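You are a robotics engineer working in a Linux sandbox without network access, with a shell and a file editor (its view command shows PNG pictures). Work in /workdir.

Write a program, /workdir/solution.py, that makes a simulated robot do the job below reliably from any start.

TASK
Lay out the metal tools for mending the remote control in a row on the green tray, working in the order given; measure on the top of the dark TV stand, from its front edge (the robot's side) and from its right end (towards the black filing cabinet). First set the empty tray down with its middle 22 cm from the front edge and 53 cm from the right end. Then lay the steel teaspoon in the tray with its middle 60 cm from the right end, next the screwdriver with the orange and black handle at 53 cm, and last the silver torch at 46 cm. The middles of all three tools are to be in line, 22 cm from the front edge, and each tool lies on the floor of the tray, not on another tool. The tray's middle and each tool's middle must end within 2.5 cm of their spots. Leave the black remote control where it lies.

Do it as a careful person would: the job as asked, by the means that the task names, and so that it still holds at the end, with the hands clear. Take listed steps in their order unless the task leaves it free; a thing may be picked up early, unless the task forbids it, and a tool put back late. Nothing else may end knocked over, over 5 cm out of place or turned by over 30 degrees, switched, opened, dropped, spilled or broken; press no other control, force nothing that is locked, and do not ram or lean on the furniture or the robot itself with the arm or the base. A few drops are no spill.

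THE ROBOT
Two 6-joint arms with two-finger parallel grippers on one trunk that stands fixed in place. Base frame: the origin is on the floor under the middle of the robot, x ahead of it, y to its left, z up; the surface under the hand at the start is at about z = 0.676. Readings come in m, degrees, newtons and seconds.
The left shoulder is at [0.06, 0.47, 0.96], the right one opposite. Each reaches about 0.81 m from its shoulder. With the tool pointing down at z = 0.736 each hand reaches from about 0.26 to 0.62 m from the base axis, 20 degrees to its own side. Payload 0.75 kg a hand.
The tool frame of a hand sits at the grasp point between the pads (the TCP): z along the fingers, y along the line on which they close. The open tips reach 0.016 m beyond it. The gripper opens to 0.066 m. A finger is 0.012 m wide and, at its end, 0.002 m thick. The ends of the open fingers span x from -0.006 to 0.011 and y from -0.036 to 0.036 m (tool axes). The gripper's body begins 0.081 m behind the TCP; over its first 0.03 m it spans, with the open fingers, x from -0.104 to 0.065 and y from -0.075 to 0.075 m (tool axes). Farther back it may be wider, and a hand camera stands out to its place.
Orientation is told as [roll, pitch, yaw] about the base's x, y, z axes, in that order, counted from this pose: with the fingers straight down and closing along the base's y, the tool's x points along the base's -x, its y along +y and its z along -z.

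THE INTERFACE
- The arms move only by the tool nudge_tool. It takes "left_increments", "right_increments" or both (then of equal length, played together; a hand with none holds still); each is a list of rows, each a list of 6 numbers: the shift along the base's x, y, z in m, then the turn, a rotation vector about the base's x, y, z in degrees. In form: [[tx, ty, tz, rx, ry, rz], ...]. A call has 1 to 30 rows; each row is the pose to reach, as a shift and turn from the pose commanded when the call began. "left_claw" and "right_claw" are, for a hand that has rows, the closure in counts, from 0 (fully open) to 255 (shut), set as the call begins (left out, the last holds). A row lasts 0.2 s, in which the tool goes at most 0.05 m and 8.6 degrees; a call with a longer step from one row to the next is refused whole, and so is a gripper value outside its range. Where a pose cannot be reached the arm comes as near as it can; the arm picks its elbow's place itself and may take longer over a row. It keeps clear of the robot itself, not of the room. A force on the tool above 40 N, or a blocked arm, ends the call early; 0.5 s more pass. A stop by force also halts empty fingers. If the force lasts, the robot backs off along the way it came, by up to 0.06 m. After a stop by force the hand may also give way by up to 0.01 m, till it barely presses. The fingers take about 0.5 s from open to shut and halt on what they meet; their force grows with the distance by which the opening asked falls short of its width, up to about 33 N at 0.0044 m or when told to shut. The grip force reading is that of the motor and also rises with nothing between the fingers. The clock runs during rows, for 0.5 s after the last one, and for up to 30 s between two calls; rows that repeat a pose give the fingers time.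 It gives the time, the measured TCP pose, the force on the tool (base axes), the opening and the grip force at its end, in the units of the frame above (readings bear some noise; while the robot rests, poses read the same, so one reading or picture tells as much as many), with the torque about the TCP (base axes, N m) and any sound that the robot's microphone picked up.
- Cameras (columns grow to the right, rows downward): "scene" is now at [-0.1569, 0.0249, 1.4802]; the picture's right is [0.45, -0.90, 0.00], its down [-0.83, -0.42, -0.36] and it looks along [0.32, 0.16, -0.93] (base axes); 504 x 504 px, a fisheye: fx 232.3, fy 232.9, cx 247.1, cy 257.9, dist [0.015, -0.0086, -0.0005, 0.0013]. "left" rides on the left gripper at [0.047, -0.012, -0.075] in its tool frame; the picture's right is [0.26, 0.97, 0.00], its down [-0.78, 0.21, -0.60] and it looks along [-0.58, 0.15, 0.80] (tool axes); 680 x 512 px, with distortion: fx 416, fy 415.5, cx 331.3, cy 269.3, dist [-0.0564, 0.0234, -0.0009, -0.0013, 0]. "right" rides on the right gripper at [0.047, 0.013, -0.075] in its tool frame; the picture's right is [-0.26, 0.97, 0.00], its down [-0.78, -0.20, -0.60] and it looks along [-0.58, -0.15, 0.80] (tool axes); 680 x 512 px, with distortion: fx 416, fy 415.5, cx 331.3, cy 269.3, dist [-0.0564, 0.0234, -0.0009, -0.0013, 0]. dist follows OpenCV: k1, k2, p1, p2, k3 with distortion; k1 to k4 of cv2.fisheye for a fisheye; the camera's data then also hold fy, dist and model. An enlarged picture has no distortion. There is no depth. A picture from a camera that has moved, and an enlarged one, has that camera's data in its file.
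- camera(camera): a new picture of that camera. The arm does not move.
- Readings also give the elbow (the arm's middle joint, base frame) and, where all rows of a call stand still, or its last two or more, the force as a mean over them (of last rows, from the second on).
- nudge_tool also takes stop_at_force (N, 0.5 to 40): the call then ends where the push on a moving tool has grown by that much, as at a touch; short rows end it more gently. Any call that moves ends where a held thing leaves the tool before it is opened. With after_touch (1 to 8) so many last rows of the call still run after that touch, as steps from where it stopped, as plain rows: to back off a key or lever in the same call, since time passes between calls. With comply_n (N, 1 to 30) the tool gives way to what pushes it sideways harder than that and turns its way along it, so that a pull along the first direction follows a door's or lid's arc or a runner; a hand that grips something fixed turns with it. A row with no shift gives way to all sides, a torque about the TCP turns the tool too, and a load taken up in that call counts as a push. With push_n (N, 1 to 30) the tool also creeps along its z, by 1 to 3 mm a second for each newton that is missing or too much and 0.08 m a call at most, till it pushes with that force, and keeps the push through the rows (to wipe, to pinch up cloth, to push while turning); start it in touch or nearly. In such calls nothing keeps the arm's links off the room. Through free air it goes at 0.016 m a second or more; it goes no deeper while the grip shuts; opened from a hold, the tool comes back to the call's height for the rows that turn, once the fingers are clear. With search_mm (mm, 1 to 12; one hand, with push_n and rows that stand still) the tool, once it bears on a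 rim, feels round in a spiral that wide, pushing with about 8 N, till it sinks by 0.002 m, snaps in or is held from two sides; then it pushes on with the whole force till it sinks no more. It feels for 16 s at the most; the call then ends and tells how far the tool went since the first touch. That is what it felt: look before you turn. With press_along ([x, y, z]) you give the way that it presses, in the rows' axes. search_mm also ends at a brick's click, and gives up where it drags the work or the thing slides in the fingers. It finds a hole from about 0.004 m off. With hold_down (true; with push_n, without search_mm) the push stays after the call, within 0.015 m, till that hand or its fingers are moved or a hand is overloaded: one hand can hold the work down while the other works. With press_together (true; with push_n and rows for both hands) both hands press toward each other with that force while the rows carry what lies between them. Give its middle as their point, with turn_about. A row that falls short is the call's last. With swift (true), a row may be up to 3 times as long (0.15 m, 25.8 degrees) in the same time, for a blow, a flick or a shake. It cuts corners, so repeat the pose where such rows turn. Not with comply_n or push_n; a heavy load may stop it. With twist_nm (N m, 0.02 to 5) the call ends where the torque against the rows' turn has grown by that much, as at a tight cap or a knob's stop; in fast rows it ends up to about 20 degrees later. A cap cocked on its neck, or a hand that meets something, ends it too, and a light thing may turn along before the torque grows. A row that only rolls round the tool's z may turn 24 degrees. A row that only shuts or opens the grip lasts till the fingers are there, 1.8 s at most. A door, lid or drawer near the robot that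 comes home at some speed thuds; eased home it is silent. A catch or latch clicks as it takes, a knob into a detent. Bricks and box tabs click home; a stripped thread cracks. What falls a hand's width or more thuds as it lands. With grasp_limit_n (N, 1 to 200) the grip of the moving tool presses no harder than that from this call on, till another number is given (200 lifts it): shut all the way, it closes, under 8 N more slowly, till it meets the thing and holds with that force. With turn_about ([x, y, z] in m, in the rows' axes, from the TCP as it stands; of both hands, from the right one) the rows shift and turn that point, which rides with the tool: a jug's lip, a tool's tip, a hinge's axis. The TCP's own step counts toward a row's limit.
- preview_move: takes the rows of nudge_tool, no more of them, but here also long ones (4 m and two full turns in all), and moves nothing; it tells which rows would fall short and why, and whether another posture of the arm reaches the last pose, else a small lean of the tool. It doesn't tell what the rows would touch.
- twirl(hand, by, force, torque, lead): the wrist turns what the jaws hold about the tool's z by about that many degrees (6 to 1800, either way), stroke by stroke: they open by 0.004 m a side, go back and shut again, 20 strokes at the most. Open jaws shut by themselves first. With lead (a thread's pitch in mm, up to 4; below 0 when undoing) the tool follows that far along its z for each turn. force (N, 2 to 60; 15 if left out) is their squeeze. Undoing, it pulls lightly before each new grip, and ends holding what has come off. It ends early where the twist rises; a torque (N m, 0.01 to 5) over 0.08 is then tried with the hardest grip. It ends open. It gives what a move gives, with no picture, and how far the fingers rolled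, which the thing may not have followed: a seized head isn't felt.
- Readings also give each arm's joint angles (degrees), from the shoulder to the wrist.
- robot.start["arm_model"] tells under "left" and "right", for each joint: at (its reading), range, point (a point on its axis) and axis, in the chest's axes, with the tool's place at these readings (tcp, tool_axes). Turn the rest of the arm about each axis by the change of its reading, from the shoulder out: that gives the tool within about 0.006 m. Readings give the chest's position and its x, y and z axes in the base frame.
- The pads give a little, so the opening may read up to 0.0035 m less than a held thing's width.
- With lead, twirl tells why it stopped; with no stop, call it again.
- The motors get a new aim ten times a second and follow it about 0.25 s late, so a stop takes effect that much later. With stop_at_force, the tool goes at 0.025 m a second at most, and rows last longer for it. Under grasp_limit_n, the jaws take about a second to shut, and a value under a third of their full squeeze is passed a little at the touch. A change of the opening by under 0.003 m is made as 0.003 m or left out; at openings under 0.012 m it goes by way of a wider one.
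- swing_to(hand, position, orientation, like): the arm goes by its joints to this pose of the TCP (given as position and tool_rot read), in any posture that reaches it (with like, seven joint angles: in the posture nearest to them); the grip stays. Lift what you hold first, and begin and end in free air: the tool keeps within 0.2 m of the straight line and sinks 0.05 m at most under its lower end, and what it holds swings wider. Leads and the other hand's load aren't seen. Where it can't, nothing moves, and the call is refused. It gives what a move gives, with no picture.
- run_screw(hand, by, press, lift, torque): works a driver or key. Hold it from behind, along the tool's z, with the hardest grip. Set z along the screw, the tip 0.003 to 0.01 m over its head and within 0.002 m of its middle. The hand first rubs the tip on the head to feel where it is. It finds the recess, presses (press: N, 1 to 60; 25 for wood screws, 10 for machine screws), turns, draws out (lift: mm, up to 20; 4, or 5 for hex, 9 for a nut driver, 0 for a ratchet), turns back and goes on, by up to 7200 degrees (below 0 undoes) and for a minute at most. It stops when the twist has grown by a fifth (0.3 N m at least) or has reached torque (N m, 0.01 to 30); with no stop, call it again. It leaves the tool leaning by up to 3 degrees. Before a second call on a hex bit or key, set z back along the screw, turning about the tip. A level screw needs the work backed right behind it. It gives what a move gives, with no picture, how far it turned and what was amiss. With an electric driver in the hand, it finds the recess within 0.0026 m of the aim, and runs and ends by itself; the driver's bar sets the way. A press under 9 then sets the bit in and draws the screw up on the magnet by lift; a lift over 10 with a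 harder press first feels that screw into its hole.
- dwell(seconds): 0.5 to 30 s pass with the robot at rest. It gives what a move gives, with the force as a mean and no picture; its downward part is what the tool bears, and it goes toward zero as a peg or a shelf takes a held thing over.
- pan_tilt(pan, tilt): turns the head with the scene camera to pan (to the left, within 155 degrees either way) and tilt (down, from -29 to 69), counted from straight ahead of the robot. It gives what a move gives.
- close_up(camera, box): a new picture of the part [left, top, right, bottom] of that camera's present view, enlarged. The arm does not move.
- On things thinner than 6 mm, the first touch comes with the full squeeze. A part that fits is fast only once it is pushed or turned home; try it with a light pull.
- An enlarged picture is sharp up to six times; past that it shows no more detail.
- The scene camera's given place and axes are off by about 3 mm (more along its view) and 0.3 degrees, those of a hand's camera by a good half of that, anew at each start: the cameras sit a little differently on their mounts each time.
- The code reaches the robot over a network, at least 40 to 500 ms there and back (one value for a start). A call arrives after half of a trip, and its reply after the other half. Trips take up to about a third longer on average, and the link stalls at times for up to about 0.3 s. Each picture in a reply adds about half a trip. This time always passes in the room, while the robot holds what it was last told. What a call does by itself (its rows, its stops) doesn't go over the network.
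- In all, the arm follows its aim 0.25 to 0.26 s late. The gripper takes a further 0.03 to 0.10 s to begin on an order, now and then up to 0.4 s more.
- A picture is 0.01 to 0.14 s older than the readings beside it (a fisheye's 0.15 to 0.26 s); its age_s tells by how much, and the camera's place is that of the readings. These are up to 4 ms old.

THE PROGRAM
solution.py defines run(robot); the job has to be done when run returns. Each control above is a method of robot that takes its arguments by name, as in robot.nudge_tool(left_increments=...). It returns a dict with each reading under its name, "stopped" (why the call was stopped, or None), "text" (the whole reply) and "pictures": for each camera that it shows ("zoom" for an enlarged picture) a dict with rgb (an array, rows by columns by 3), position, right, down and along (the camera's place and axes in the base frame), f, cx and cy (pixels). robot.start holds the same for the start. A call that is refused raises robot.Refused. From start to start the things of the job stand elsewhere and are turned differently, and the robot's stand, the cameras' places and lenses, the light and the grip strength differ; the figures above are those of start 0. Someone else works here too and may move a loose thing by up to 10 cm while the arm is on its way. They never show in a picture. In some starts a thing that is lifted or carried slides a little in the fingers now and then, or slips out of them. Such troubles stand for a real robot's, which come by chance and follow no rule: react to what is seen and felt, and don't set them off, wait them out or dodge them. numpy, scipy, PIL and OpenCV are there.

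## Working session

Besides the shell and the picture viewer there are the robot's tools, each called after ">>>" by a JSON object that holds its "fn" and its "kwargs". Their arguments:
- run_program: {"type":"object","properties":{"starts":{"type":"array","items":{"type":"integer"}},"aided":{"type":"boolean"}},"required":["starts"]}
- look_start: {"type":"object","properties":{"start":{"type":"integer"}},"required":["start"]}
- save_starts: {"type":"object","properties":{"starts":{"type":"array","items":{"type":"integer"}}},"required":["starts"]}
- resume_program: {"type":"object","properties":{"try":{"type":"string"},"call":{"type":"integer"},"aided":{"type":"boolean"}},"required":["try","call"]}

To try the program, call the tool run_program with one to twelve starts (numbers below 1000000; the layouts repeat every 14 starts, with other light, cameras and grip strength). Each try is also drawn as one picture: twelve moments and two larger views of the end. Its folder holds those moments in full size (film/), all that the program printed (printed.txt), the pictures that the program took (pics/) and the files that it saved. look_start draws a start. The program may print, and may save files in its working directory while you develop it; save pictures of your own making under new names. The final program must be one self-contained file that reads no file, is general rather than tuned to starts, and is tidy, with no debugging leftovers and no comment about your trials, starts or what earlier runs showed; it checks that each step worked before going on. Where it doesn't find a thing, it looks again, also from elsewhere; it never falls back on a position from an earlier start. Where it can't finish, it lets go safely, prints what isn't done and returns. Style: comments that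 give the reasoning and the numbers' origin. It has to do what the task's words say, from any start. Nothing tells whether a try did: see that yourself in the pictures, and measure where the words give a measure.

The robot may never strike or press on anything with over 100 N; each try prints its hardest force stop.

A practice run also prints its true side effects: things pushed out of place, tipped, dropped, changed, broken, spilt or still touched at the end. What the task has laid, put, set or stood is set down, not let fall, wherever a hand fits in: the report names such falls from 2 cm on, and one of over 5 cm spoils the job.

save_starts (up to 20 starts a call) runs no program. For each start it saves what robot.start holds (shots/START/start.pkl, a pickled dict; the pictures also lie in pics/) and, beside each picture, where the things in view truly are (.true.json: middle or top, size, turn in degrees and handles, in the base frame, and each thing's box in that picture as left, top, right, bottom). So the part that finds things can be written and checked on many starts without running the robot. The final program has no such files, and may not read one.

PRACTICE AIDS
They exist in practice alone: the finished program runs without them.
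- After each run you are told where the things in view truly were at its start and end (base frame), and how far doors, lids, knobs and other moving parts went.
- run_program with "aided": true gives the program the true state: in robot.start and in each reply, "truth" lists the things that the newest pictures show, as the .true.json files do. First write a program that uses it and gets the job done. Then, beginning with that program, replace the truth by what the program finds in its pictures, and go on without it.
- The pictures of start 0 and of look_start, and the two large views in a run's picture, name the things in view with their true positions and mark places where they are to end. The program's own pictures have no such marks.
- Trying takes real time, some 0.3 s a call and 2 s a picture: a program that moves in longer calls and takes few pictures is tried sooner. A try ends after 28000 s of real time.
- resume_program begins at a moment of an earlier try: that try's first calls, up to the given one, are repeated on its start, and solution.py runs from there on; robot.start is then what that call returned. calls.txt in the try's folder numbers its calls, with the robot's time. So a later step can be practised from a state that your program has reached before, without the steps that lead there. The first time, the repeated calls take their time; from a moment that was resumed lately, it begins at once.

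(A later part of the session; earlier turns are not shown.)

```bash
        the hand looks at each stage and goes lower only when the thing has stayed where it was."""
        shape, planned = thing.shape, thing
        self.get_ready(arm)
        for height in (HOVER, 0.07):
            arm.move(*grip.on(thing, height), step=0.035)
            thing = self.sight(arm, thing)
            if thing.differs(planned) > 12 * MM:
                raise Moved(f'the {shape.name} lies otherwise than it seemed')
        # The jaws open more to the side with more room; shutting, they push the thing to their middle.
        gaps = self.gaps(thing, grip, 14 * MM)
        offset = grip.R[:, 1] * (gaps[0] - gaps[1]) / 2
        # A spoon that has fallen on its face lies flat, so the fingertips go right down to the ground.
        grip = grip._replace(p=grip.p + offset - 2.5 * MM * UP * (shape is SPOON and shape in self.unsettled))
        arm.grip(grip.width + gaps.sum())
        arm.settle(*grip.on(thing, 0.04), step=0.01)
        for height in (0.018, 0):   # in two stages, so a finger that lands on something presses lightly
            (before, R), thing = grip.on(thing), self.sight(arm, thing, close=True)
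            along, across, _ = np.abs((grip.on(thing)[0] - before) @ R)
            if along > 10 * MM or across > 4 * MM:
                raise Setback(f'the {shape.name} has moved')
            miss = arm.move(*grip.on(thing, height), step=0.005, free=height > 0)
            if np.linalg.norm(miss) > 8 * MM:
                raise Setback(f'the fingers met something above the {shape.name}')
        self.load = grip
        self.unsettled.add(shape)
        arm.grip(0)
        if not self.holds(arm):
            raise Setback(f'the fingers did not get the {shape.name}')
        return thing

    def lift(self, arm, thing, grip, height):
        """Lift the load; a tool goes higher by as much as an end of it hangs. Gives the height."""
        p, R = arm.pose
        arm.move(p + height * UP, R, step=0.012)
        if thing.shape in TOOLS:
            meant, seen = self.in_hand(arm, thing.shape, grip)
            hangs = meant.surface[:, 2].min() - seen.surface[:, 2].min() if seen else 25 * MM
            if hangs > 8 * MM:
                height += hangs
                arm.move(p + height * UP, R, step=0.012)
        return height

    def lay(self, arm, target, grip, height, check=None):
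        """Carry the load over a target, lower it until it bears on the ground, and let go."""
        shape, (p, R) = target.shape, grip.on(target)
        arm.move(p + height * UP, R, step=0.02)
        if check:
            check()
        if shape in TOOLS:
            meant, seen = self.in_hand(arm, shape, grip)
            if seen:   # aim off by as much as it has slid
                p, R = grip.on(target.moved(np.r_[(meant.p - seen.p)[:2], 0, wrap(meant.yaw - seen.yaw) * UP]))
        arm.settle(p + height * UP, R, within=3 * MM, step=0.01)
        if height > 0.03:
            arm.move(p + 0.018 * UP, R, step=0.008, free=shape is not TRAY)
        arm.move(p - 3 * MM * UP, R, step=0.004, free=False)
        if not self.holds(arm):
            raise Setback(f'the {shape.name} has slipped out')
        if arm.pose[0][2] - p[2] > 12 * MM:
            raise Setback(f'something lies under the {shape.name}')
        self.release(arm, max(self.gaps(target, grip, 8 * MM).min(), 3 * MM))

    def release(self, arm, gap):
        width, self.load = self.load.width, None
        arm.grip(min(max(width, arm.opening) + 2 * gap, FULL_OPENING))

    def withdraw(self, arm):
        """Set down whatever is still held, draw the fingers straight back and park."""
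        try:
            if self.holds(arm):   # down to where it lies on the top, or until something bears it
                p, R = arm.pose
                for z in np.arange(TOP + self.load.p[2], p[2], 6 * MM)[::-1]:
                    if arm.move(np.r_[p[:2], z], R, step=0.004, free=False)[2] < -7 * MM:
                        break
        except Setback as trouble:
            print(trouble)
        if self.load:
            self.release(arm, 5 * MM)
        for height, step in ((0.075, 0.008), (HOVER + 0.025, 0.025)):
            p, R = arm.pose
            try:
                if p[2] < TOP + height:
                    arm.move(p + R[:, 2] * (TOP + height - p[2]) / min(R[2, 2], -0.7), R, step=step)
            except Setback as trouble:
                print(trouble)
        arm.park()

    def transfer(self, plan):
        arm, shape = plan.arm, plan.thing.shape
        # A tray with tools in it is only eased over the top, so that they do not roll.
        laden = shape is TRAY and any(inside(self.things[tool].p, plan.thing, 0) for tool in TOOLS if tool in self.things)
        height = 8 * MM if laden else CARRY[shape]
        try:
            thing = self.take(arm, plan.thing, plan.pick)
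            try:
                height = self.lift(arm, thing, plan.pick, height)
                self.lay(arm, plan.target, plan.place, height, self.check_tray if shape is not TRAY else None)
            except Setback:
                if self.holds(arm):   # back to where it came from
                    p, R = arm.pose
                    arm.move(np.r_[p[:2], max(p[2], plan.pick.on(thing)[0][2] + height)], R, step=0.012)
                    self.lay(arm, thing, plan.pick, height)
                raise
            self.unsettled.discard(shape)
        finally:
            self.withdraw(arm)

    # ------------------------------------------------ deciding

    def goals(self, shape, tray=None):
        """A thing on its spot, either way round. The screwdriver is only 40 mm shorter than the
        tray is deep, so the tools' line lies halfway between the spots and the tray's middle."""
        spot, yaw, z = self.stand.spot(*SPOTS[shape]), self.stand.yaw, TOP
        if tray:
            spot = spot - tray.R[:, 0] * tray.local(spot)[0] / 2
            yaw, z = tray.yaw, TOP + TRAY_FLOOR
        return [Thing(shape, spot, yaw + turn, z) for turn in (0, np.pi)]

    def distance(self, shape):
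        return np.linalg.norm((self.things[shape].p - self.stand.spot(*SPOTS[shape]))[:2])

    def is_met(self, shape):
        if shape not in self.things or TRAY not in self.things or shape in self.unsettled:
            return False
        thing, content = self.things[shape], shape in self.met or self.corrections[shape] >= 3
        askew = abs(wrap(thing.yaw - self.stand.yaw, np.pi))
        if self.distance(shape) > (STILL_GOOD if content else GOOD):
            return False
        if shape is TRAY:
            return askew < (8 if content else 4) * DEG
        apart = all(thing.clearance(self.things[tool]) > 2 * MM for tool in TOOLS[:TOOLS.index(shape)] if tool in self.things)
        return askew < (25 if content else 12) * DEG and apart and inside(thing.surface, self.things[TRAY], 0).all()

    def unmet(self):
        return [shape for shape in SPOTS if not self.is_met(shape)]

    def choose(self, plans):
        """The cheapest sound plan; a grip costs more for each time that it has failed."""
        plans = [plan._replace(cost=plan.cost + 2 * self.failures[plan.arm, plan.thing.shape, plan.pick.row])
                 for plan in plans]
        return next((plan for plan in sorted(plans, key=lambda plan: plan.cost)[:80] if is_sound(plan, self.stand)), None)

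    def stopovers(self, shape, tray_then, keep_out):
        around = Surroundings(self.stand, self.things, shape)
        later = Surroundings(self.stand, {**self.things, TRAY: tray_then}, shape)
        return stopover_plans(self.arms, around, later, self.things[shape],
                              self.goals(shape, tray_then), self.things[TRAY], keep_out)

    def plan_tray(self):
        """Move the tray, or first a tool that lies in its way or would be hemmed in by it."""
        tray = self.things[TRAY]
        turn = wrap(self.stand.yaw - tray.yaw, np.pi)
        way = [tray.moved(t * np.r_[self.goals(TRAY)[0].p - tray.p, turn * UP]) for t in np.linspace(0, 1, 8)]
        for shape, thing in self.things.items():
            if shape is TRAY or inside(thing.surface, tray, 5 * MM).all():
                continue
            in_way = any(inside(thing.surface, place, 0 if shape is REMOTE else 8 * MM).any() for place in way[1:])
            if shape is REMOTE:
                if in_way:
                    raise Setback('the remote control lies in the way of the tray')
                continue
            upright = grips(shape).at((PITCHES.index(0), 0))
            room = Surroundings(self.stand, {TRAY: way[-1]}, shape).room(thing, upright).min()
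            if in_way or (room < 16 * MM and inside(thing.surface, way[-1], 0.05).any()):
                plan = self.choose(self.stopovers(shape, way[-1], way))
                if plan or in_way:
                    return plan
        return self.choose(direct_plans(self.arms, Surroundings(self.stand, self.things, TRAY), tray, way[-1:]))

    def plan_tool(self, shape):
        """Lay a tool on its spot, or first where a hand that reaches the spot can take it well.
        Another tool goes aside first if it lies on that spot, has fallen on this one or hems it in."""
        tray, thing = self.things[TRAY], self.things[shape]
        goals = self.goals(shape, tray)
        others = sorted((self.things[tool] for tool in TOOLS if tool is not shape and tool in self.things), key=thing.clearance)
        for other in others:
            if other.clearance(goals[0]) < 8 * MM or other.shape in self.unsettled and other.clearance(thing) < 4 * MM:
                plan = self.choose(self.stopovers(other.shape, tray, [tray]))
                if plan:
                    return plan
        if all(other.clearance(goals[0]) > 4 * MM for other in others):
            direct = direct_plans(self.arms, Surroundings(self.stand, self.things, shape), thing, goals)
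        else:
            direct = []
        plan = self.choose(direct)
        if not plan or plan.cost > 8:   # a stopover costs at least about that
            plan = self.choose([plan] * bool(plan) + self.stopovers(shape, tray, []))
        if not plan and others and others[0].clearance(thing) < 0.05:
            plan = self.choose(self.stopovers(others[0].shape, tray, [tray]))
        return plan

    def step(self, shape):
        """One transfer towards bringing a shape to its spot; False if none is found."""
        if shape not in self.things:
            print(f'the {shape.name} is not to be seen')
            return False
        plan = self.plan_tray() if shape is TRAY else self.plan_tool(shape)
        if plan is None:
            print(f'no way is found to bring the {shape.name} to its spot')
            return False
        x, y, _ = plan.target.p
        print(f'{plan.arm.side} hand: {plan.thing.shape.name} to x {x:.3f}, y {y:.3f}')
        self.corrections[shape] += self.distance(shape) < STILL_GOOD
        self.failures[plan.arm, plan.thing.shape, plan.pick.row] += 1
        self.transfer(plan)
        self.failures.clear()
        # To keep the task's order, what comes later and lies in the tray already is laid anew.
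        order = list(SPOTS)
        self.unsettled.update(tool for tool in order[order.index(shape) + 1:]
                              if tool in self.things and inside(self.things[tool].p, self.things[TRAY], 0))
        return True

    def work(self):
        for arm in self.arms:
            arm.park()
        self.turn_head(0, 50)
        idle, just_seen = 0, False
        for rounds_left in range(MOST_ROUNDS, -1, -1):
            try:
                if not just_seen:
                    self.survey()
                unmet, just_seen = self.unmet(), False
                if not unmet or not rounds_left or idle >= 3:
                    self.met = set(SPOTS) - set(unmet)
                    return
                self.met = set(itertools.takewhile(lambda shape: shape not in unmet, SPOTS))
                idle = 0 if self.step(unmet[0]) else idle + 1
            except (Setback, self.robot.Refused) as trouble:
                print(trouble)
                just_seen = isinstance(trouble, Moved)


def run(robot):
    job = Job(robot)
    try:
        job.work()
    except robot.Refused as refusal:
        print(f'The robot refused a call: {refusal}')
    unmet = job.unmet()
    if unmet:
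        print('Not done: ' + ', '.join(f'the {shape.name} is not laid on its spot' for shape in unmet) + '.')
    else:
        print('Done: ' + ', '.join(f'{shape.name} {job.distance(shape) / MM:.0f} mm off' for shape in SPOTS) + '.')
E
sed -i 's/^import functools$/import functools\nimport itertools/' src/a_geometry.py
python3 - <<'E'
import sys; sys.path.insert(0,'dev')
from ed import *
between('dev/p1.py',"        out.append(f\"{r.arm.side[0]}","        j.things[r.thing.shape]=r.target","        out.append(say(r)+(f\" {time.time()-t0:.0f}s\" if time.time()-t0>3 else ''))\n")
sub('dev/p1.py',"def simulate(",'''def say(r):
    n=r.pick.row; roll=lambda g: int(round(np.arcsin(g.R[2,1])/DEG))
    return f"{r.arm.side[0]}:{r.thing.shape.name[:4]} c{r.cost:.0f} g{n//18}{'+-'[n//9%2]}p{n%9*10-40} r{roll(r.pick)},{roll(r.place)} ->{r.target.p[0]:.2f},{r.target.p[1]:.2f},{r.target.yaw/DEG:.0f}"
def simulate(''')
between('dev/p1.py',"    for s in range(14):\n        ok","print(s,ok","    import multiprocessing as mp\n    for s,(ok,out) in enumerate(mp.Pool(2).imap(one,range(14))): ")
sub('dev/p1.py',"if __name__","def one(s): return simulate(layout(s))\nif __name__")
E
./build.sh final; export OMP_NUM_THREADS=1; time python3 dev/p1.py
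```

```text
1306 dev/sol.py
0 True l:tray c0 g0-p-10 r0,0 ->0.52,0.10,0 | l:teas c1 g0+p-20 r0,0 ->0.52,0.17,0 | r:scre c15 g0+p-20 r10,10 ->0.52,-0.00,0 | l:scre c5 g0+p-20 r-10,0 ->0.52,0.10,0 | r:torc c13 g0+p0 r0,0 ->0.34,-0.06,-90 5s | l:torc c8 g0+p-30 r0,-10 ->0.52,0.03,0 6s
1 True l:tray c2 g0-p-10 r0,0 ->0.47,0.00,0 | r:teas c5 g0-p0 r0,0 ->0.29,-0.04,-90 10s | l:teas c2 g0+p-20 r0,0 ->0.47,0.07,0 | r:scre c3 g0+p-10 r0,10 ->0.47,0.00,0 | r:torc c2 g0+p20 r0,0 ->0.47,-0.07,180
2 True r:scre c9 g0+p-20 r0,0 ->0.56,-0.32,90 | l:teas c10 g0+p-20 r0,0 ->0.58,0.40,90 | l:tray c1 g0-p10 r0,0 ->0.42,0.05,0 | l:teas c2 g0+p-10 r-10,0 ->0.42,0.12,0 | r:scre c5 g0+p-20 r0,10 ->0.42,0.05,0 | r:torc c3 g0+p20 r0,-10 ->0.42,-0.02,180
3 True l:tray c2 g0-p-20 r0,0 ->0.52,0.00,0 | r:teas c8 g0+p-20 r0,0 ->0.34,-0.01,90 8s | l:teas c4 g0-p-20 r0,-10 ->0.52,0.07,180 | r:scre c7 g0+p-20 r-10,10 ->0.52,0.00,0 | r:torc c6 g0+p-20 r-10,10 ->0.52,-0.07,0
4 True r:scre c8 g0+p-20 r0,0 ->0.57,-0.25,0 | r:teas c5 g0-p0 r0,0 ->0.29,-0.04,-90 4s | l:tray c3 g0-p-10 r0,0 ->0.47,0.00,0 | l:teas c2 g0+p-20 r0,0 ->0.47,0.07,0 | r:scre c3 g0+p-10 r0,10 ->0.47,0.00,0 | r:torc c2 g0+p-10 r0,10 ->0.47,-0.07,0
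5 True l:tray c6 g7+p0 r0,0 ->0.42,0.00,0 | r:teas c6 g0+p-10 r0,0 ->0.34,-0.01,90 13s | l:teas c1 g0-p-20 r0,0 ->0.42,0.07,180 | r:scre c3 g0+p-10 r0,10 ->0.42,0.00,0 | r:torc c1 g0+p20 r0,0 ->0.42,-0.07,180
6 True r:scre c28 g0+p-30 r10,10 ->0.36,-0.29,90 | l:tray c2 g0-p-10 r0,0 ->0.52,0.05,0 | r:teas c6 g0-p-10 r0,0 ->0.34,-0.02,-90 7s | l:teas c2 g0+p-20 r0,0 ->0.52,0.12,0 | r:scre c17 g1+p-30 r10,20 ->0.52,0.05,0 | r:torc c8 g0+p-30 r0,10 ->0.52,-0.02,0
7 True r:scre c8 g0+p-10 r0,0 ->0.52,-0.17,0 | l:teas c12 g0+p-30 r10,0 ->0.56,0.40,90 | l:tray c6 g7+p10 r0,0 ->0.42,0.05,0 | l:teas c1 g0+p-10 r0,0 ->0.42,0.12,0 | r:scre c5 g0+p-20 r0,10 ->0.42,0.05,0 | r:torc c3 g0+p-10 r0,10 ->0.42,-0.02,0
8 True l:tray c3 g0-p-20 r0,0 ->0.52,0.00,0 | r:teas c8 g0+p-20 r0,0 ->0.34,-0.01,90 8s | l:teas c4 g0-p-20 r0,-10 ->0.52,0.07,180 | r:scre c5 g0+p-20 r0,10 ->0.52,0.00,0 | r:torc c3 g0+p-20 r0,10 ->0.52,-0.07,0
9 True l:tray c1 g0-p0 r0,0 ->0.47,0.05,0 | r:teas c4 g0-p0 r0,0 ->0.29,-0.05,-90 9s | l:teas c1 g0+p-20 r0,0 ->0.47,0.12,0 | r:scre c10 g0+p-20 r0,10 ->0.47,0.01,0 4s | l:scre c3 g0+p-20 r-10,0 ->0.47,0.05,0 | r:torc c4 g0+p-20 r0,10 ->0.47,-0.02,0
10 True r:scre c24 g0+p-20 r10,0 ->0.50,-0.15,0 | l:tray c0 g0-p-10 r0,0 ->0.52,0.10,0 | r:teas c5 g0+p-20 r0,0 ->0.34,-0.00,90 7s | l:teas c1 g0-p-20 r0,0 ->0.52,0.17,180 | r:scre c13 g0+p-20 r0,10 ->0.52,-0.00,0 3s | l:scre c5 g0+p-20 r-10,0 ->0.52,0.10,0 | r:torc c14 g0+p0 r0,0 ->0.34,-0.06,-90 5s | l:torc c8 g0+p-30 r0,-10 ->0.52,0.03,0 7s
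11 True r:scre c5 g0+p-10 r0,0 ->0.52,-0.25,0 | l:teas c12 g0+p-20 r10,-10 ->0.58,0.35,90 | l:tray c2 g0-p0 r0,0 ->0.42,0.00,0 | l:teas c3 g0-p10 r10,0 ->0.42,0.07,0 | r:scre c2 g0+p-10 r0,10 ->0.42,0.00,0 | r:torc c2 g0+p10 r0,0 ->0.42,-0.07,180
12 True l:tray c2 g0-p-20 r0,0 ->0.52,0.00,0 | r:teas c8 g0-p-10 r0,0 ->0.34,-0.01,-90 9s | l:teas c4 g0+p-20 r0,-10 ->0.52,0.07,0 | r:scre c8 g0+p-20 r-10,10 ->0.52,0.00,0 | r:torc c4 g0+p-20 r0,10 ->0.52,-0.07,0
13 True l:tray c3 g0-p-10 r0,0 ->0.52,0.00,0 | r:teas c7 g0-p-10 r0,0 ->0.34,-0.01,-90 9s | l:teas c4 g0+p-20 r0,-10 ->0.52,0.07,0 | r:scre c6 g0+p-20 r10,10 ->0.52,0.00,0 | r:torc c4 g0+p-20 r0,10 ->0.52,-0.07,0
real	1m23.824s
user	2m35.538s
sys	0m0.174s
```

```bash
cd /workdir && ls && wc -l src/*.py dev/wrap.py && cat build.sh && cat dev/wrap.py
```

```text
build.sh
dev
pics
runs
shots
solution.py
src
src_v1
start0
tmp
   98 src/a_geometry.py
  147 src/b_things.py
  265 src/c_seeing.py
  232 src/d_arm.py
  191 src/e_plan.py
  373 src/f_job.py
   70 dev/wrap.py
 1376 total
#!/bin/sh
# ./build.sh dev | final
cd /workdir; cat src/[a-f]_*.py > dev/sol.py
if [ "$1" = dev ]; then cat dev/sol.py dev/wrap.py > solution.py; else cp dev/sol.py solution.py; fi
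python3 -c "import solution" && wc -l dev/sol.py


# ======== development wrapper ========
import pickle as _pk, time as _time, traceback as _tb, builtins as _b
_run = run
_NAMES={'tray':'tent peg tray','teaspoon':'teaspoon','screwdriver':'cross screwdriver','torch':'torch','remote control':'remote control'}
def _draw(v,things,name):
    im=((v.rgb[...,::-1]/255.)**.7*255).astype(np.uint8).copy()
    im[v.clear==0]=im[v.clear==0]//4*3+np.uint8([40,0,0])
    for t in things:
        if t is None or t.shape is REMOTE and v.p[2]<1.3: continue
        U=v.project(t.outline(v.p)[0] if t.shape is not REMOTE else t.placed(t.shape.rings[1]))
        for u in U[v.shows(U)]: cv2.circle(im,(int(u[0]*8),int(u[1]*8)),9,(0,255,255),-1,cv2.LINE_AA,3)
    cv2.imwrite(name,im,[cv2.IMWRITE_JPEG_QUALITY,80])
def run(robot):
    F=open('dev.txt','w'); calls=[]; S={'t':0,'truth':{},'n':0}
    def log(*a): _b.print(f"[{len(calls):3d} {S['t']:5.0f}]",*a,file=F,flush=True)
    def pr(*a): _b.print(*a); log('>>',*a)
    globals()['print']=pr
    np.set_printoptions(linewidth=200,suppress=True,precision=1)
    class P:
        Refused=robot.Refused; start=robot.start
        def __getattr__(s,n):
            def f(**k):
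                r=getattr(robot,n)(**k); S['t']=r.get('t',S['t'])
                S['truth'].update({t['name']:t for t in r.get('truth',[])})
                q=dict(r); q['pictures']={c:{**p,'rgb':cv2.imencode('.png',p['rgb'])[1]} for c,p in (r.get('pictures') or {}).items()}
                calls.append((n,k,q)); S['last']=r
                if r.get('stopped'): log('STOP',r['stopped'][:70],[r[s+'_position'] for s in ('left','right')])
                return r
            return f
    def tr(name):
        t=S['truth'].get(_NAMES[name]); return t and (np.array(t['centre']),t['yaw'],t.get('tilt'))
    def hook(cls,name,after):
        old=getattr(cls,name) if cls else globals()[name]
        def new(*a,**k):
            t0=_time.process_time(); r=old(*a,**k); after(r,_time.process_time()-t0,*a,**k); return r
        setattr(cls,name,new) if cls else globals().__setitem__(name,new)
    def a_move(r,dt,arm,p,R,*a,**k):
        log('  move',arm.side[0],np.round((p-[0,0,TOP])/MM).astype(int),'miss',r/MM,'F',S['last'][arm.side+'_force'],'op',round(arm.opening/MM,1))
    hook(Arm,'move',a_move)
    hook(Arm,'grip',lambda r,dt,arm,o: log('  grip',round(o/MM,1),'->',round(arm.opening/MM,1),S['last'][arm.side+'_grip_force']))
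    def a_cal(r,dt,arm,view,things):
        p,R=arm.pose; S['n']+=1; _draw(arm.posed(view),[x[0] for x in r],f"v{S['n']:03d}_{arm.side}.jpg")
        log('  cal',S['n'],'dp',(p-S['p0'])/MM,{(t.shape.name[:4] if t.shape else 'st'):round(float(a),2) for t,a in r if a==a})
    def a_pic(r,dt,arm): S['p0']=arm.pose[0]; S['view']=r
    hook(Arm,'calibrate',a_cal); hook(Arm,'picture',a_pic)
    def a_find(r,dt,view,stand,known):
        S['n']+=1; _draw(view,[stand,*r.values()],f"v{S['n']:03d}_survey.jpg"); o=[]
        for sh,t in r.items():
            T=tr(sh.name); o.append(f"{sh.name[:4]} {np.round(t.p[:2]/MM).astype(int)} {t.yaw/DEG:.0f}"+(f" e{np.round((t.p-T[0])[:2]/MM).astype(int)}"+(f" TILT{T[2]} z{T[0][2]}" if T[2] and T[2]>3 else '') if T else ''))
        log('SURVEY',S['n'],f'{dt:.1f}s goal',np.round(stand.spot(.22,.53)[:2]/MM).astype(int),' | '.join(o))
    hook(None,'find_things',a_find)
    def a_sound(r,dt,plans):
        if r: log('PLAN',len(plans),round(r.cost,1),r.arm.side,r.thing.shape.name,'head',r.pick[0]//7,'pitch',r.pick[0]%7*10-30,'rolls',r.pick[1],r.place[1],'to',np.round((r.target.p-[0,0,TOP])/MM),round(r.target.yaw/DEG))
        else: log('NOPLAN',len(plans))
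    hook(None,'first_sound',a_sound)
    def a_match(r,dt,view,outline,motion,doubt,tries=600): S['m']=(view,outline[0]+motion@r[0],r)
    hook(None,'match',a_match)
    def a_slide(r,dt,job,arm,shape,grip):
        v,Pn,(x,_,ag)=S['m']; S['n']+=1
        class O:
            shape=None
            def outline(s,e): return [Pn]
        _draw(v,[O()],f"v{S['n']:03d}_held.jpg")
        log('  held',S['n'],'x',x[:3]/MM,x[3:]/DEG,'share',round(float(share(ag)),2),'n',int((ag==ag).sum()),'slide',r[:2]/MM,round(r[5]/DEG,1),'truth',tr(shape.name))
    hook(Job,'slide_in_hand',a_slide)
    try: _run(P())
    except Exception: log(_tb.format_exc()); raise
    finally: _pk.dump((robot.start,calls),open('calls.pkl','wb')); F.close()
```

```bash
cd /workdir && cat src/a_*.py src/b_*.py
```

```text
"""Set the green tray on its spot, then lay the teaspoon, the screwdriver and the torch in it.

The head camera measures the stand and the things on it. The arms' readings are off by several
degrees, so each hand camera matches what it sees against that measurement and so learns where
its hand truly is. The job is a loop: look, do the first step that is not met, look again.
Lengths are in metres and angles in radians unless they are multiplied by MM or DEG.
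"""
import collections
import copy
import functools
import itertools

import cv2
import numpy as np
from scipy.spatial import cKDTree
from scipy.spatial.transform import Rotation

MM, DEG = 0.001, np.pi / 180
UP = np.array([0.0, 0.0, 1.0])
DOWN = np.diag([-1.0, 1.0, -1.0])   # tool axes at roll = pitch = yaw = 0
TOP = 0.676                         # height of the stand's top, from the robot's description


class Setback(Exception):
    """A step did not go as planned; the job goes on from a fresh look."""


# ---------------------------------------------------------------- geometry

def rot(vector):
    return cv2.Rodrigues(np.asarray(vector, float))[0]


def rotvec(matrix):
    return Rotation.from_matrix(matrix).as_rotvec()


def from_rpy(degrees):
    return Rotation.from_euler('xyz', degrees, degrees=True).as_matrix() @ DOWN


def wrap(angle, period=2 * np.pi):
    return (angle + period / 2) % period - period / 2


def unit(v):
    return v / (np.linalg.norm(v, axis=-1, keepdims=True) + 1e-12)


def squared_up(axes):
    """The rotation nearest to three rounded axes, which become its columns."""
    u, _, vt = np.linalg.svd(np.array(axes, float).T)
    return u @ vt


def turning(levers):
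    """For each lever, the 3 x 3 matrix that takes a small rotation to the shift of its end."""
    return np.cross(np.eye(3), levers[..., None, :]).swapaxes(-1, -2)


class View:
    """A picture with its camera's place p and axes R (columns: right, down, along)."""

    def __init__(self, picture):
        self.rgb = picture['rgb']
        self.p = np.array(picture['position'], float)
        self.R = squared_up([picture['right'], picture['down'], picture['along']])
        self.f = np.array([picture['f'], picture.get('fy', picture['f'])], float)
        self.centre = np.array([picture['cx'], picture['cy']], float)
        self.dist = np.array(picture.get('dist', np.zeros(5)), float)
        self.fisheye = picture.get('model') == 'fisheye'
        self.clear = np.ones(self.rgb.shape[:2], np.uint8)   # 0 where the view is blocked

    def project(self, points):
        c = (points - self.p) @ self.R
        xy = c[..., :2] / np.maximum(c[..., 2:], 1e-3)
        r2 = np.minimum((xy ** 2).sum(-1, keepdims=True), 2.0 if not self.fisheye else np.inf)
        if self.fisheye:
            r = np.sqrt(r2) + 1e-9
            angle = np.arctan(r)
            xy = xy / r * angle * np.polyval(np.r_[self.dist[::-1], 1], angle ** 2)
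        else:   # the tangential terms stay under a pixel and are left out
            k1, k2, _, _, k3 = self.dist
            xy = xy * (1 + r2 * (k1 + r2 * (k2 + r2 * k3)))
        return xy * self.f + self.centre

    def shows(self, pixels):
        height, width = self.clear.shape
        u, v = np.moveaxis(np.clip(np.rint(pixels), -1, 10000).astype(int), -1, 0)
        inside = (u >= 3) & (u < width - 3) & (v >= 3) & (v < height - 3)
        return inside & (self.clear[np.clip(v, 0, height - 1), np.clip(u, 0, width - 1)] > 0)


def sample(image, pixels):
    """The image's values at a two-dimensional array of pixel positions."""
    return cv2.remap(image, pixels.astype(np.float32), None, cv2.INTER_LINEAR,
                     borderMode=cv2.BORDER_REPLICATE)


# ---------------------------------------------------------------- the things

# What changes inward across an outline, as weights on (brightness, greenness).
METAL, ORANGE, DARK, GREEN, WOOD = (1.0, -0.7), (0.9, -0.7), (0.0, -1.0), (0.0, 1.0), (-1.0, 0.0)


class Shape:
    """A thing's surface as a stack of rings, about its middle, x along it, z up from its foot."""

    def __init__(self, name, rings, tones, grasps=None):
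        self.name, self.rings, self.tones = name, rings, np.array(tones)
        self.grasps = grasps   # places along a tool, in mm, where it may be taken, with their costs
        parts = [np.linspace(a, b, int(np.abs(b - a).max() / (3 * MM)) + 2) for a, b in zip(rings, rings[1:])]
        self.surface = np.concatenate(parts).reshape(-1, 3)
        self.surface_tones = np.repeat(self.tones[:-1], [part[..., 0].size for part in parts], axis=0)


def tube(name, stations, grasps):
    """Stations are (place along it, height of its axis, half width, half height, tone), in mm."""
    a = np.linspace(0, 2 * np.pi, 24, endpoint=False)
    rings = [np.c_[np.full(24, s), w * np.cos(a), z + h * np.sin(a)] for s, z, w, h, _ in stations]
    return Shape(name, np.array(rings) * MM, [station[4] for station in stations], grasps)


def rod(name, profile, height, slope, grasps):
    return tube(name, [(s, height + slope * s, r, r, tone) for s, r, tone in profile], grasps)


def box(name, half_length, half_width, height, tone):
    corners = np.array([[1, 1], [-1, 1], [-1, -1], [1, -1]]) * [half_length, half_width]
    edge = np.concatenate([np.linspace(a, b, int(np.abs(b - a).max() / 4), endpoint=False)
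                           for a, b in zip(corners, np.roll(corners, -1, 0))])
    rings = [np.c_[edge, np.full(len(edge), z)] for z in (0, height)]
    return Shape(name, np.array(rings) * MM, [tone, tone])


# Sizes as measured in enlarged pictures. A tool is best taken at its balance point, or it swivels
# between the pads; for the spoon that is the neck, which arches 10 mm over the ground.
SPOON = tube('teaspoon', [(s, z, w, 1, METAL) for s, z, w in [
    (-70, 2, 2.3), (-67, 2, 4.6), (-50, 3, 4.5), (-25, 7.2, 3.7), (0, 11.3, 2.4), (20, 13.5, 2.2),
    (25, 13, 3.9), (30, 12, 10), (37, 11.2, 13.5), (45, 11.2, 14.7), (55, 11.4, 13), (64, 12, 8),
    (69, 12, 2)]], grasps={0: 0, 12: 3, -22: 4})
SCREWDRIVER = rod('screwdriver', [
    (-102, 7, ORANGE), (-99.5, 13, ORANGE), (-94.5, 16.5, ORANGE), (-78, 16.6, DARK), (-54, 16.7, DARK),
    (-36, 15, DARK), (-21, 12.4, ORANGE), (-12, 13.5, ORANGE), (-5, 13.2, ORANGE), (-1, 9.8, ORANGE),
    (0.5, 2.5, METAL), (89, 2.5, DARK), (102, 1, DARK)],
    height=13, slope=-0.05, grasps={-54: 0, -30: 4, -78: 6, 25: 8})
TORCH = rod('torch', [(s, r, METAL) for s, r in [
    (-80.5, 14.6), (21, 14.6), (30, 16.7), (43, 21.6), (79, 21.6), (80.5, 20.4)]],
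    height=19.1, slope=0.048, grasps={0: 0, 12: 3, -22: 5, -45: 12})
TRAY = box('tray', 125, 165, 40, GREEN)
REMOTE = box('remote control', 87, 23, 17, DARK)
TRAY_HALF, TRAY_FLOOR, TRAY_WALL = np.array([125, 165]) * MM, 4 * MM, 3 * MM
STAND_DEPTH = 0.45    # the robot's deck hides the front edge from the head camera
STAND_LENGTH = 1.05   # the part right of the exercise ball, which rests on the stand
BALL_SPOT, BALL_RADIUS = (0.22, 1.215), 0.22   # from the front edge, from the right end

# The task's spots: (from the front edge, from the right end), in the task's order.
SPOTS = {TRAY: (0.22, 0.53), SPOON: (0.22, 0.60), SCREWDRIVER: (0.22, 0.53), TORCH: (0.22, 0.46)}
TOOLS = (SPOON, SCREWDRIVER, TORCH)


class Thing:
    """A shape at a pose: the origin of its frame p and its axes R."""

    def __init__(self, shape, xy, yaw, z=TOP):
        self.shape, self.p, self.R = shape, np.array([xy[0], xy[1], z]), rot(yaw * UP)

    @property
    def yaw(self):
        return np.arctan2(self.R[1, 0], self.R[0, 0])

    def placed(self, points):
        return points @ self.R.T + self.p

    def local(self, points):
        return (points - self.p) @ self.R

    @property
    def surface(self):
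        return self.placed(self.shape.surface)

    def moved(self, motion, pivot=None):
        """A copy, shifted by motion[:3] and turned by motion[3:] about a pivot or its origin."""
        other, turn, pivot = copy.copy(self), rot(motion[3:]), self.p if pivot is None else pivot
        other.p, other.R = pivot + turn @ (self.p - pivot) + motion[:3], turn @ self.R
        return other

    def differs(self, other):
        """How far, on average, its surface lies from the same in another pose."""
        return np.linalg.norm(self.surface - other.surface, axis=1).mean()

    def clearance(self, other):
        """How far it lies from another thing, seen from above."""
        return cKDTree(other.surface[:, :2]).query(self.surface[::5, :2])[0].min()

    def outline(self, eye):
        """Points of the silhouette seen from eye, anticlockwise, with their tangents and tones."""
        def shadow(points):
            return (points[..., :2] - eye[:2]) / np.maximum(eye[2] - points[..., 2:], 0.02)

        rings = shadow(self.placed(self.shape.rings))
        low = rings.min((0, 1))
        scale = 900 / (rings.max((0, 1)) - low).max()
        rings = (rings - low) * scale + 5
        mask = np.zeros(rings.max((0, 1)).astype(int)[::-1] + 6, np.uint8)
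        for pair in zip(rings, rings[1:]):
            cv2.fillConvexPoly(mask, cv2.convexHull(np.rint(np.vstack(pair) * 16).astype(np.int32)), 1, shift=4)
        if self.shape is TORCH and self.local(eye)[0] < TORCH.rings[0, 0, 0]:
            # Its flat tail mirrors the ground, so what shows is the upper rim of the tail.
            cv2.fillConvexPoly(mask, np.rint(rings[0]).astype(np.int32), 0)
            mask = cv2.morphologyEx(mask, cv2.MORPH_OPEN, np.ones((3, 3), np.uint8))
        edge = max(cv2.findContours(mask, cv2.RETR_EXTERNAL, cv2.CHAIN_APPROX_NONE)[0], key=len)[::-1, 0]
        picks = np.linspace(0, len(edge), 160 if self.shape is TRAY else 90, endpoint=False).astype(int)
        tangents = unit(edge[(picks + 6) % len(edge)] - edge[picks - 6])
        flat, surface = (edge[picks] - 5) / scale + low, self.surface
        nearest = cKDTree(shadow(surface)).query(flat)[1]
        z, tones = surface[nearest, 2:], self.shape.surface_tones[nearest]
        on_tray = abs(self.p[2] - TOP - TRAY_FLOOR) < MM
        keep = np.any(tones != DARK, axis=1) | on_tray   # dark on wood shows no edge
        return np.c_[eye[:2] + flat * (eye[2] - z), z][keep], np.c_[tangents, 0 * z][keep], tones[keep]


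class Stand(Thing):
    """The stand's top: its origin is the far right corner, x points to the wall, y to the left."""

    def __init__(self, xy, yaw):
        super().__init__(None, xy, yaw)

    def spot(self, from_front, from_right):
        return self.placed(np.array([from_front - STAND_DEPTH, from_right, 0]))

    def margin(self, points):
        """How far points lie inside the edges."""
        x, y, _ = np.moveaxis(self.local(points), -1, 0)
        return np.min([-x, x + STAND_DEPTH, y, STAND_LENGTH - y], axis=0)

    def outline(self, eye):
        """The edges that stand out dark against the wall or the floor."""
        edges = [([0, 0, 0], [0, STAND_LENGTH, 0], 100), ([-0.15, 0, 0], [0, 0, 0], 25)]
        if self.margin(eye) > 0.01:
            edges.append(([-STAND_DEPTH, STAND_LENGTH, 0], [-STAND_DEPTH, 0, 0], 70))
        points = np.concatenate([np.linspace(a, b, n + 2)[1:-1] for a, b, n in edges])
        tangents = np.concatenate([np.tile(unit(np.subtract(b, a)), (n, 1)) for a, b, n in edges])
        return self.placed(points), tangents @ self.R.T, np.tile(WOOD, (len(points), 1))
```

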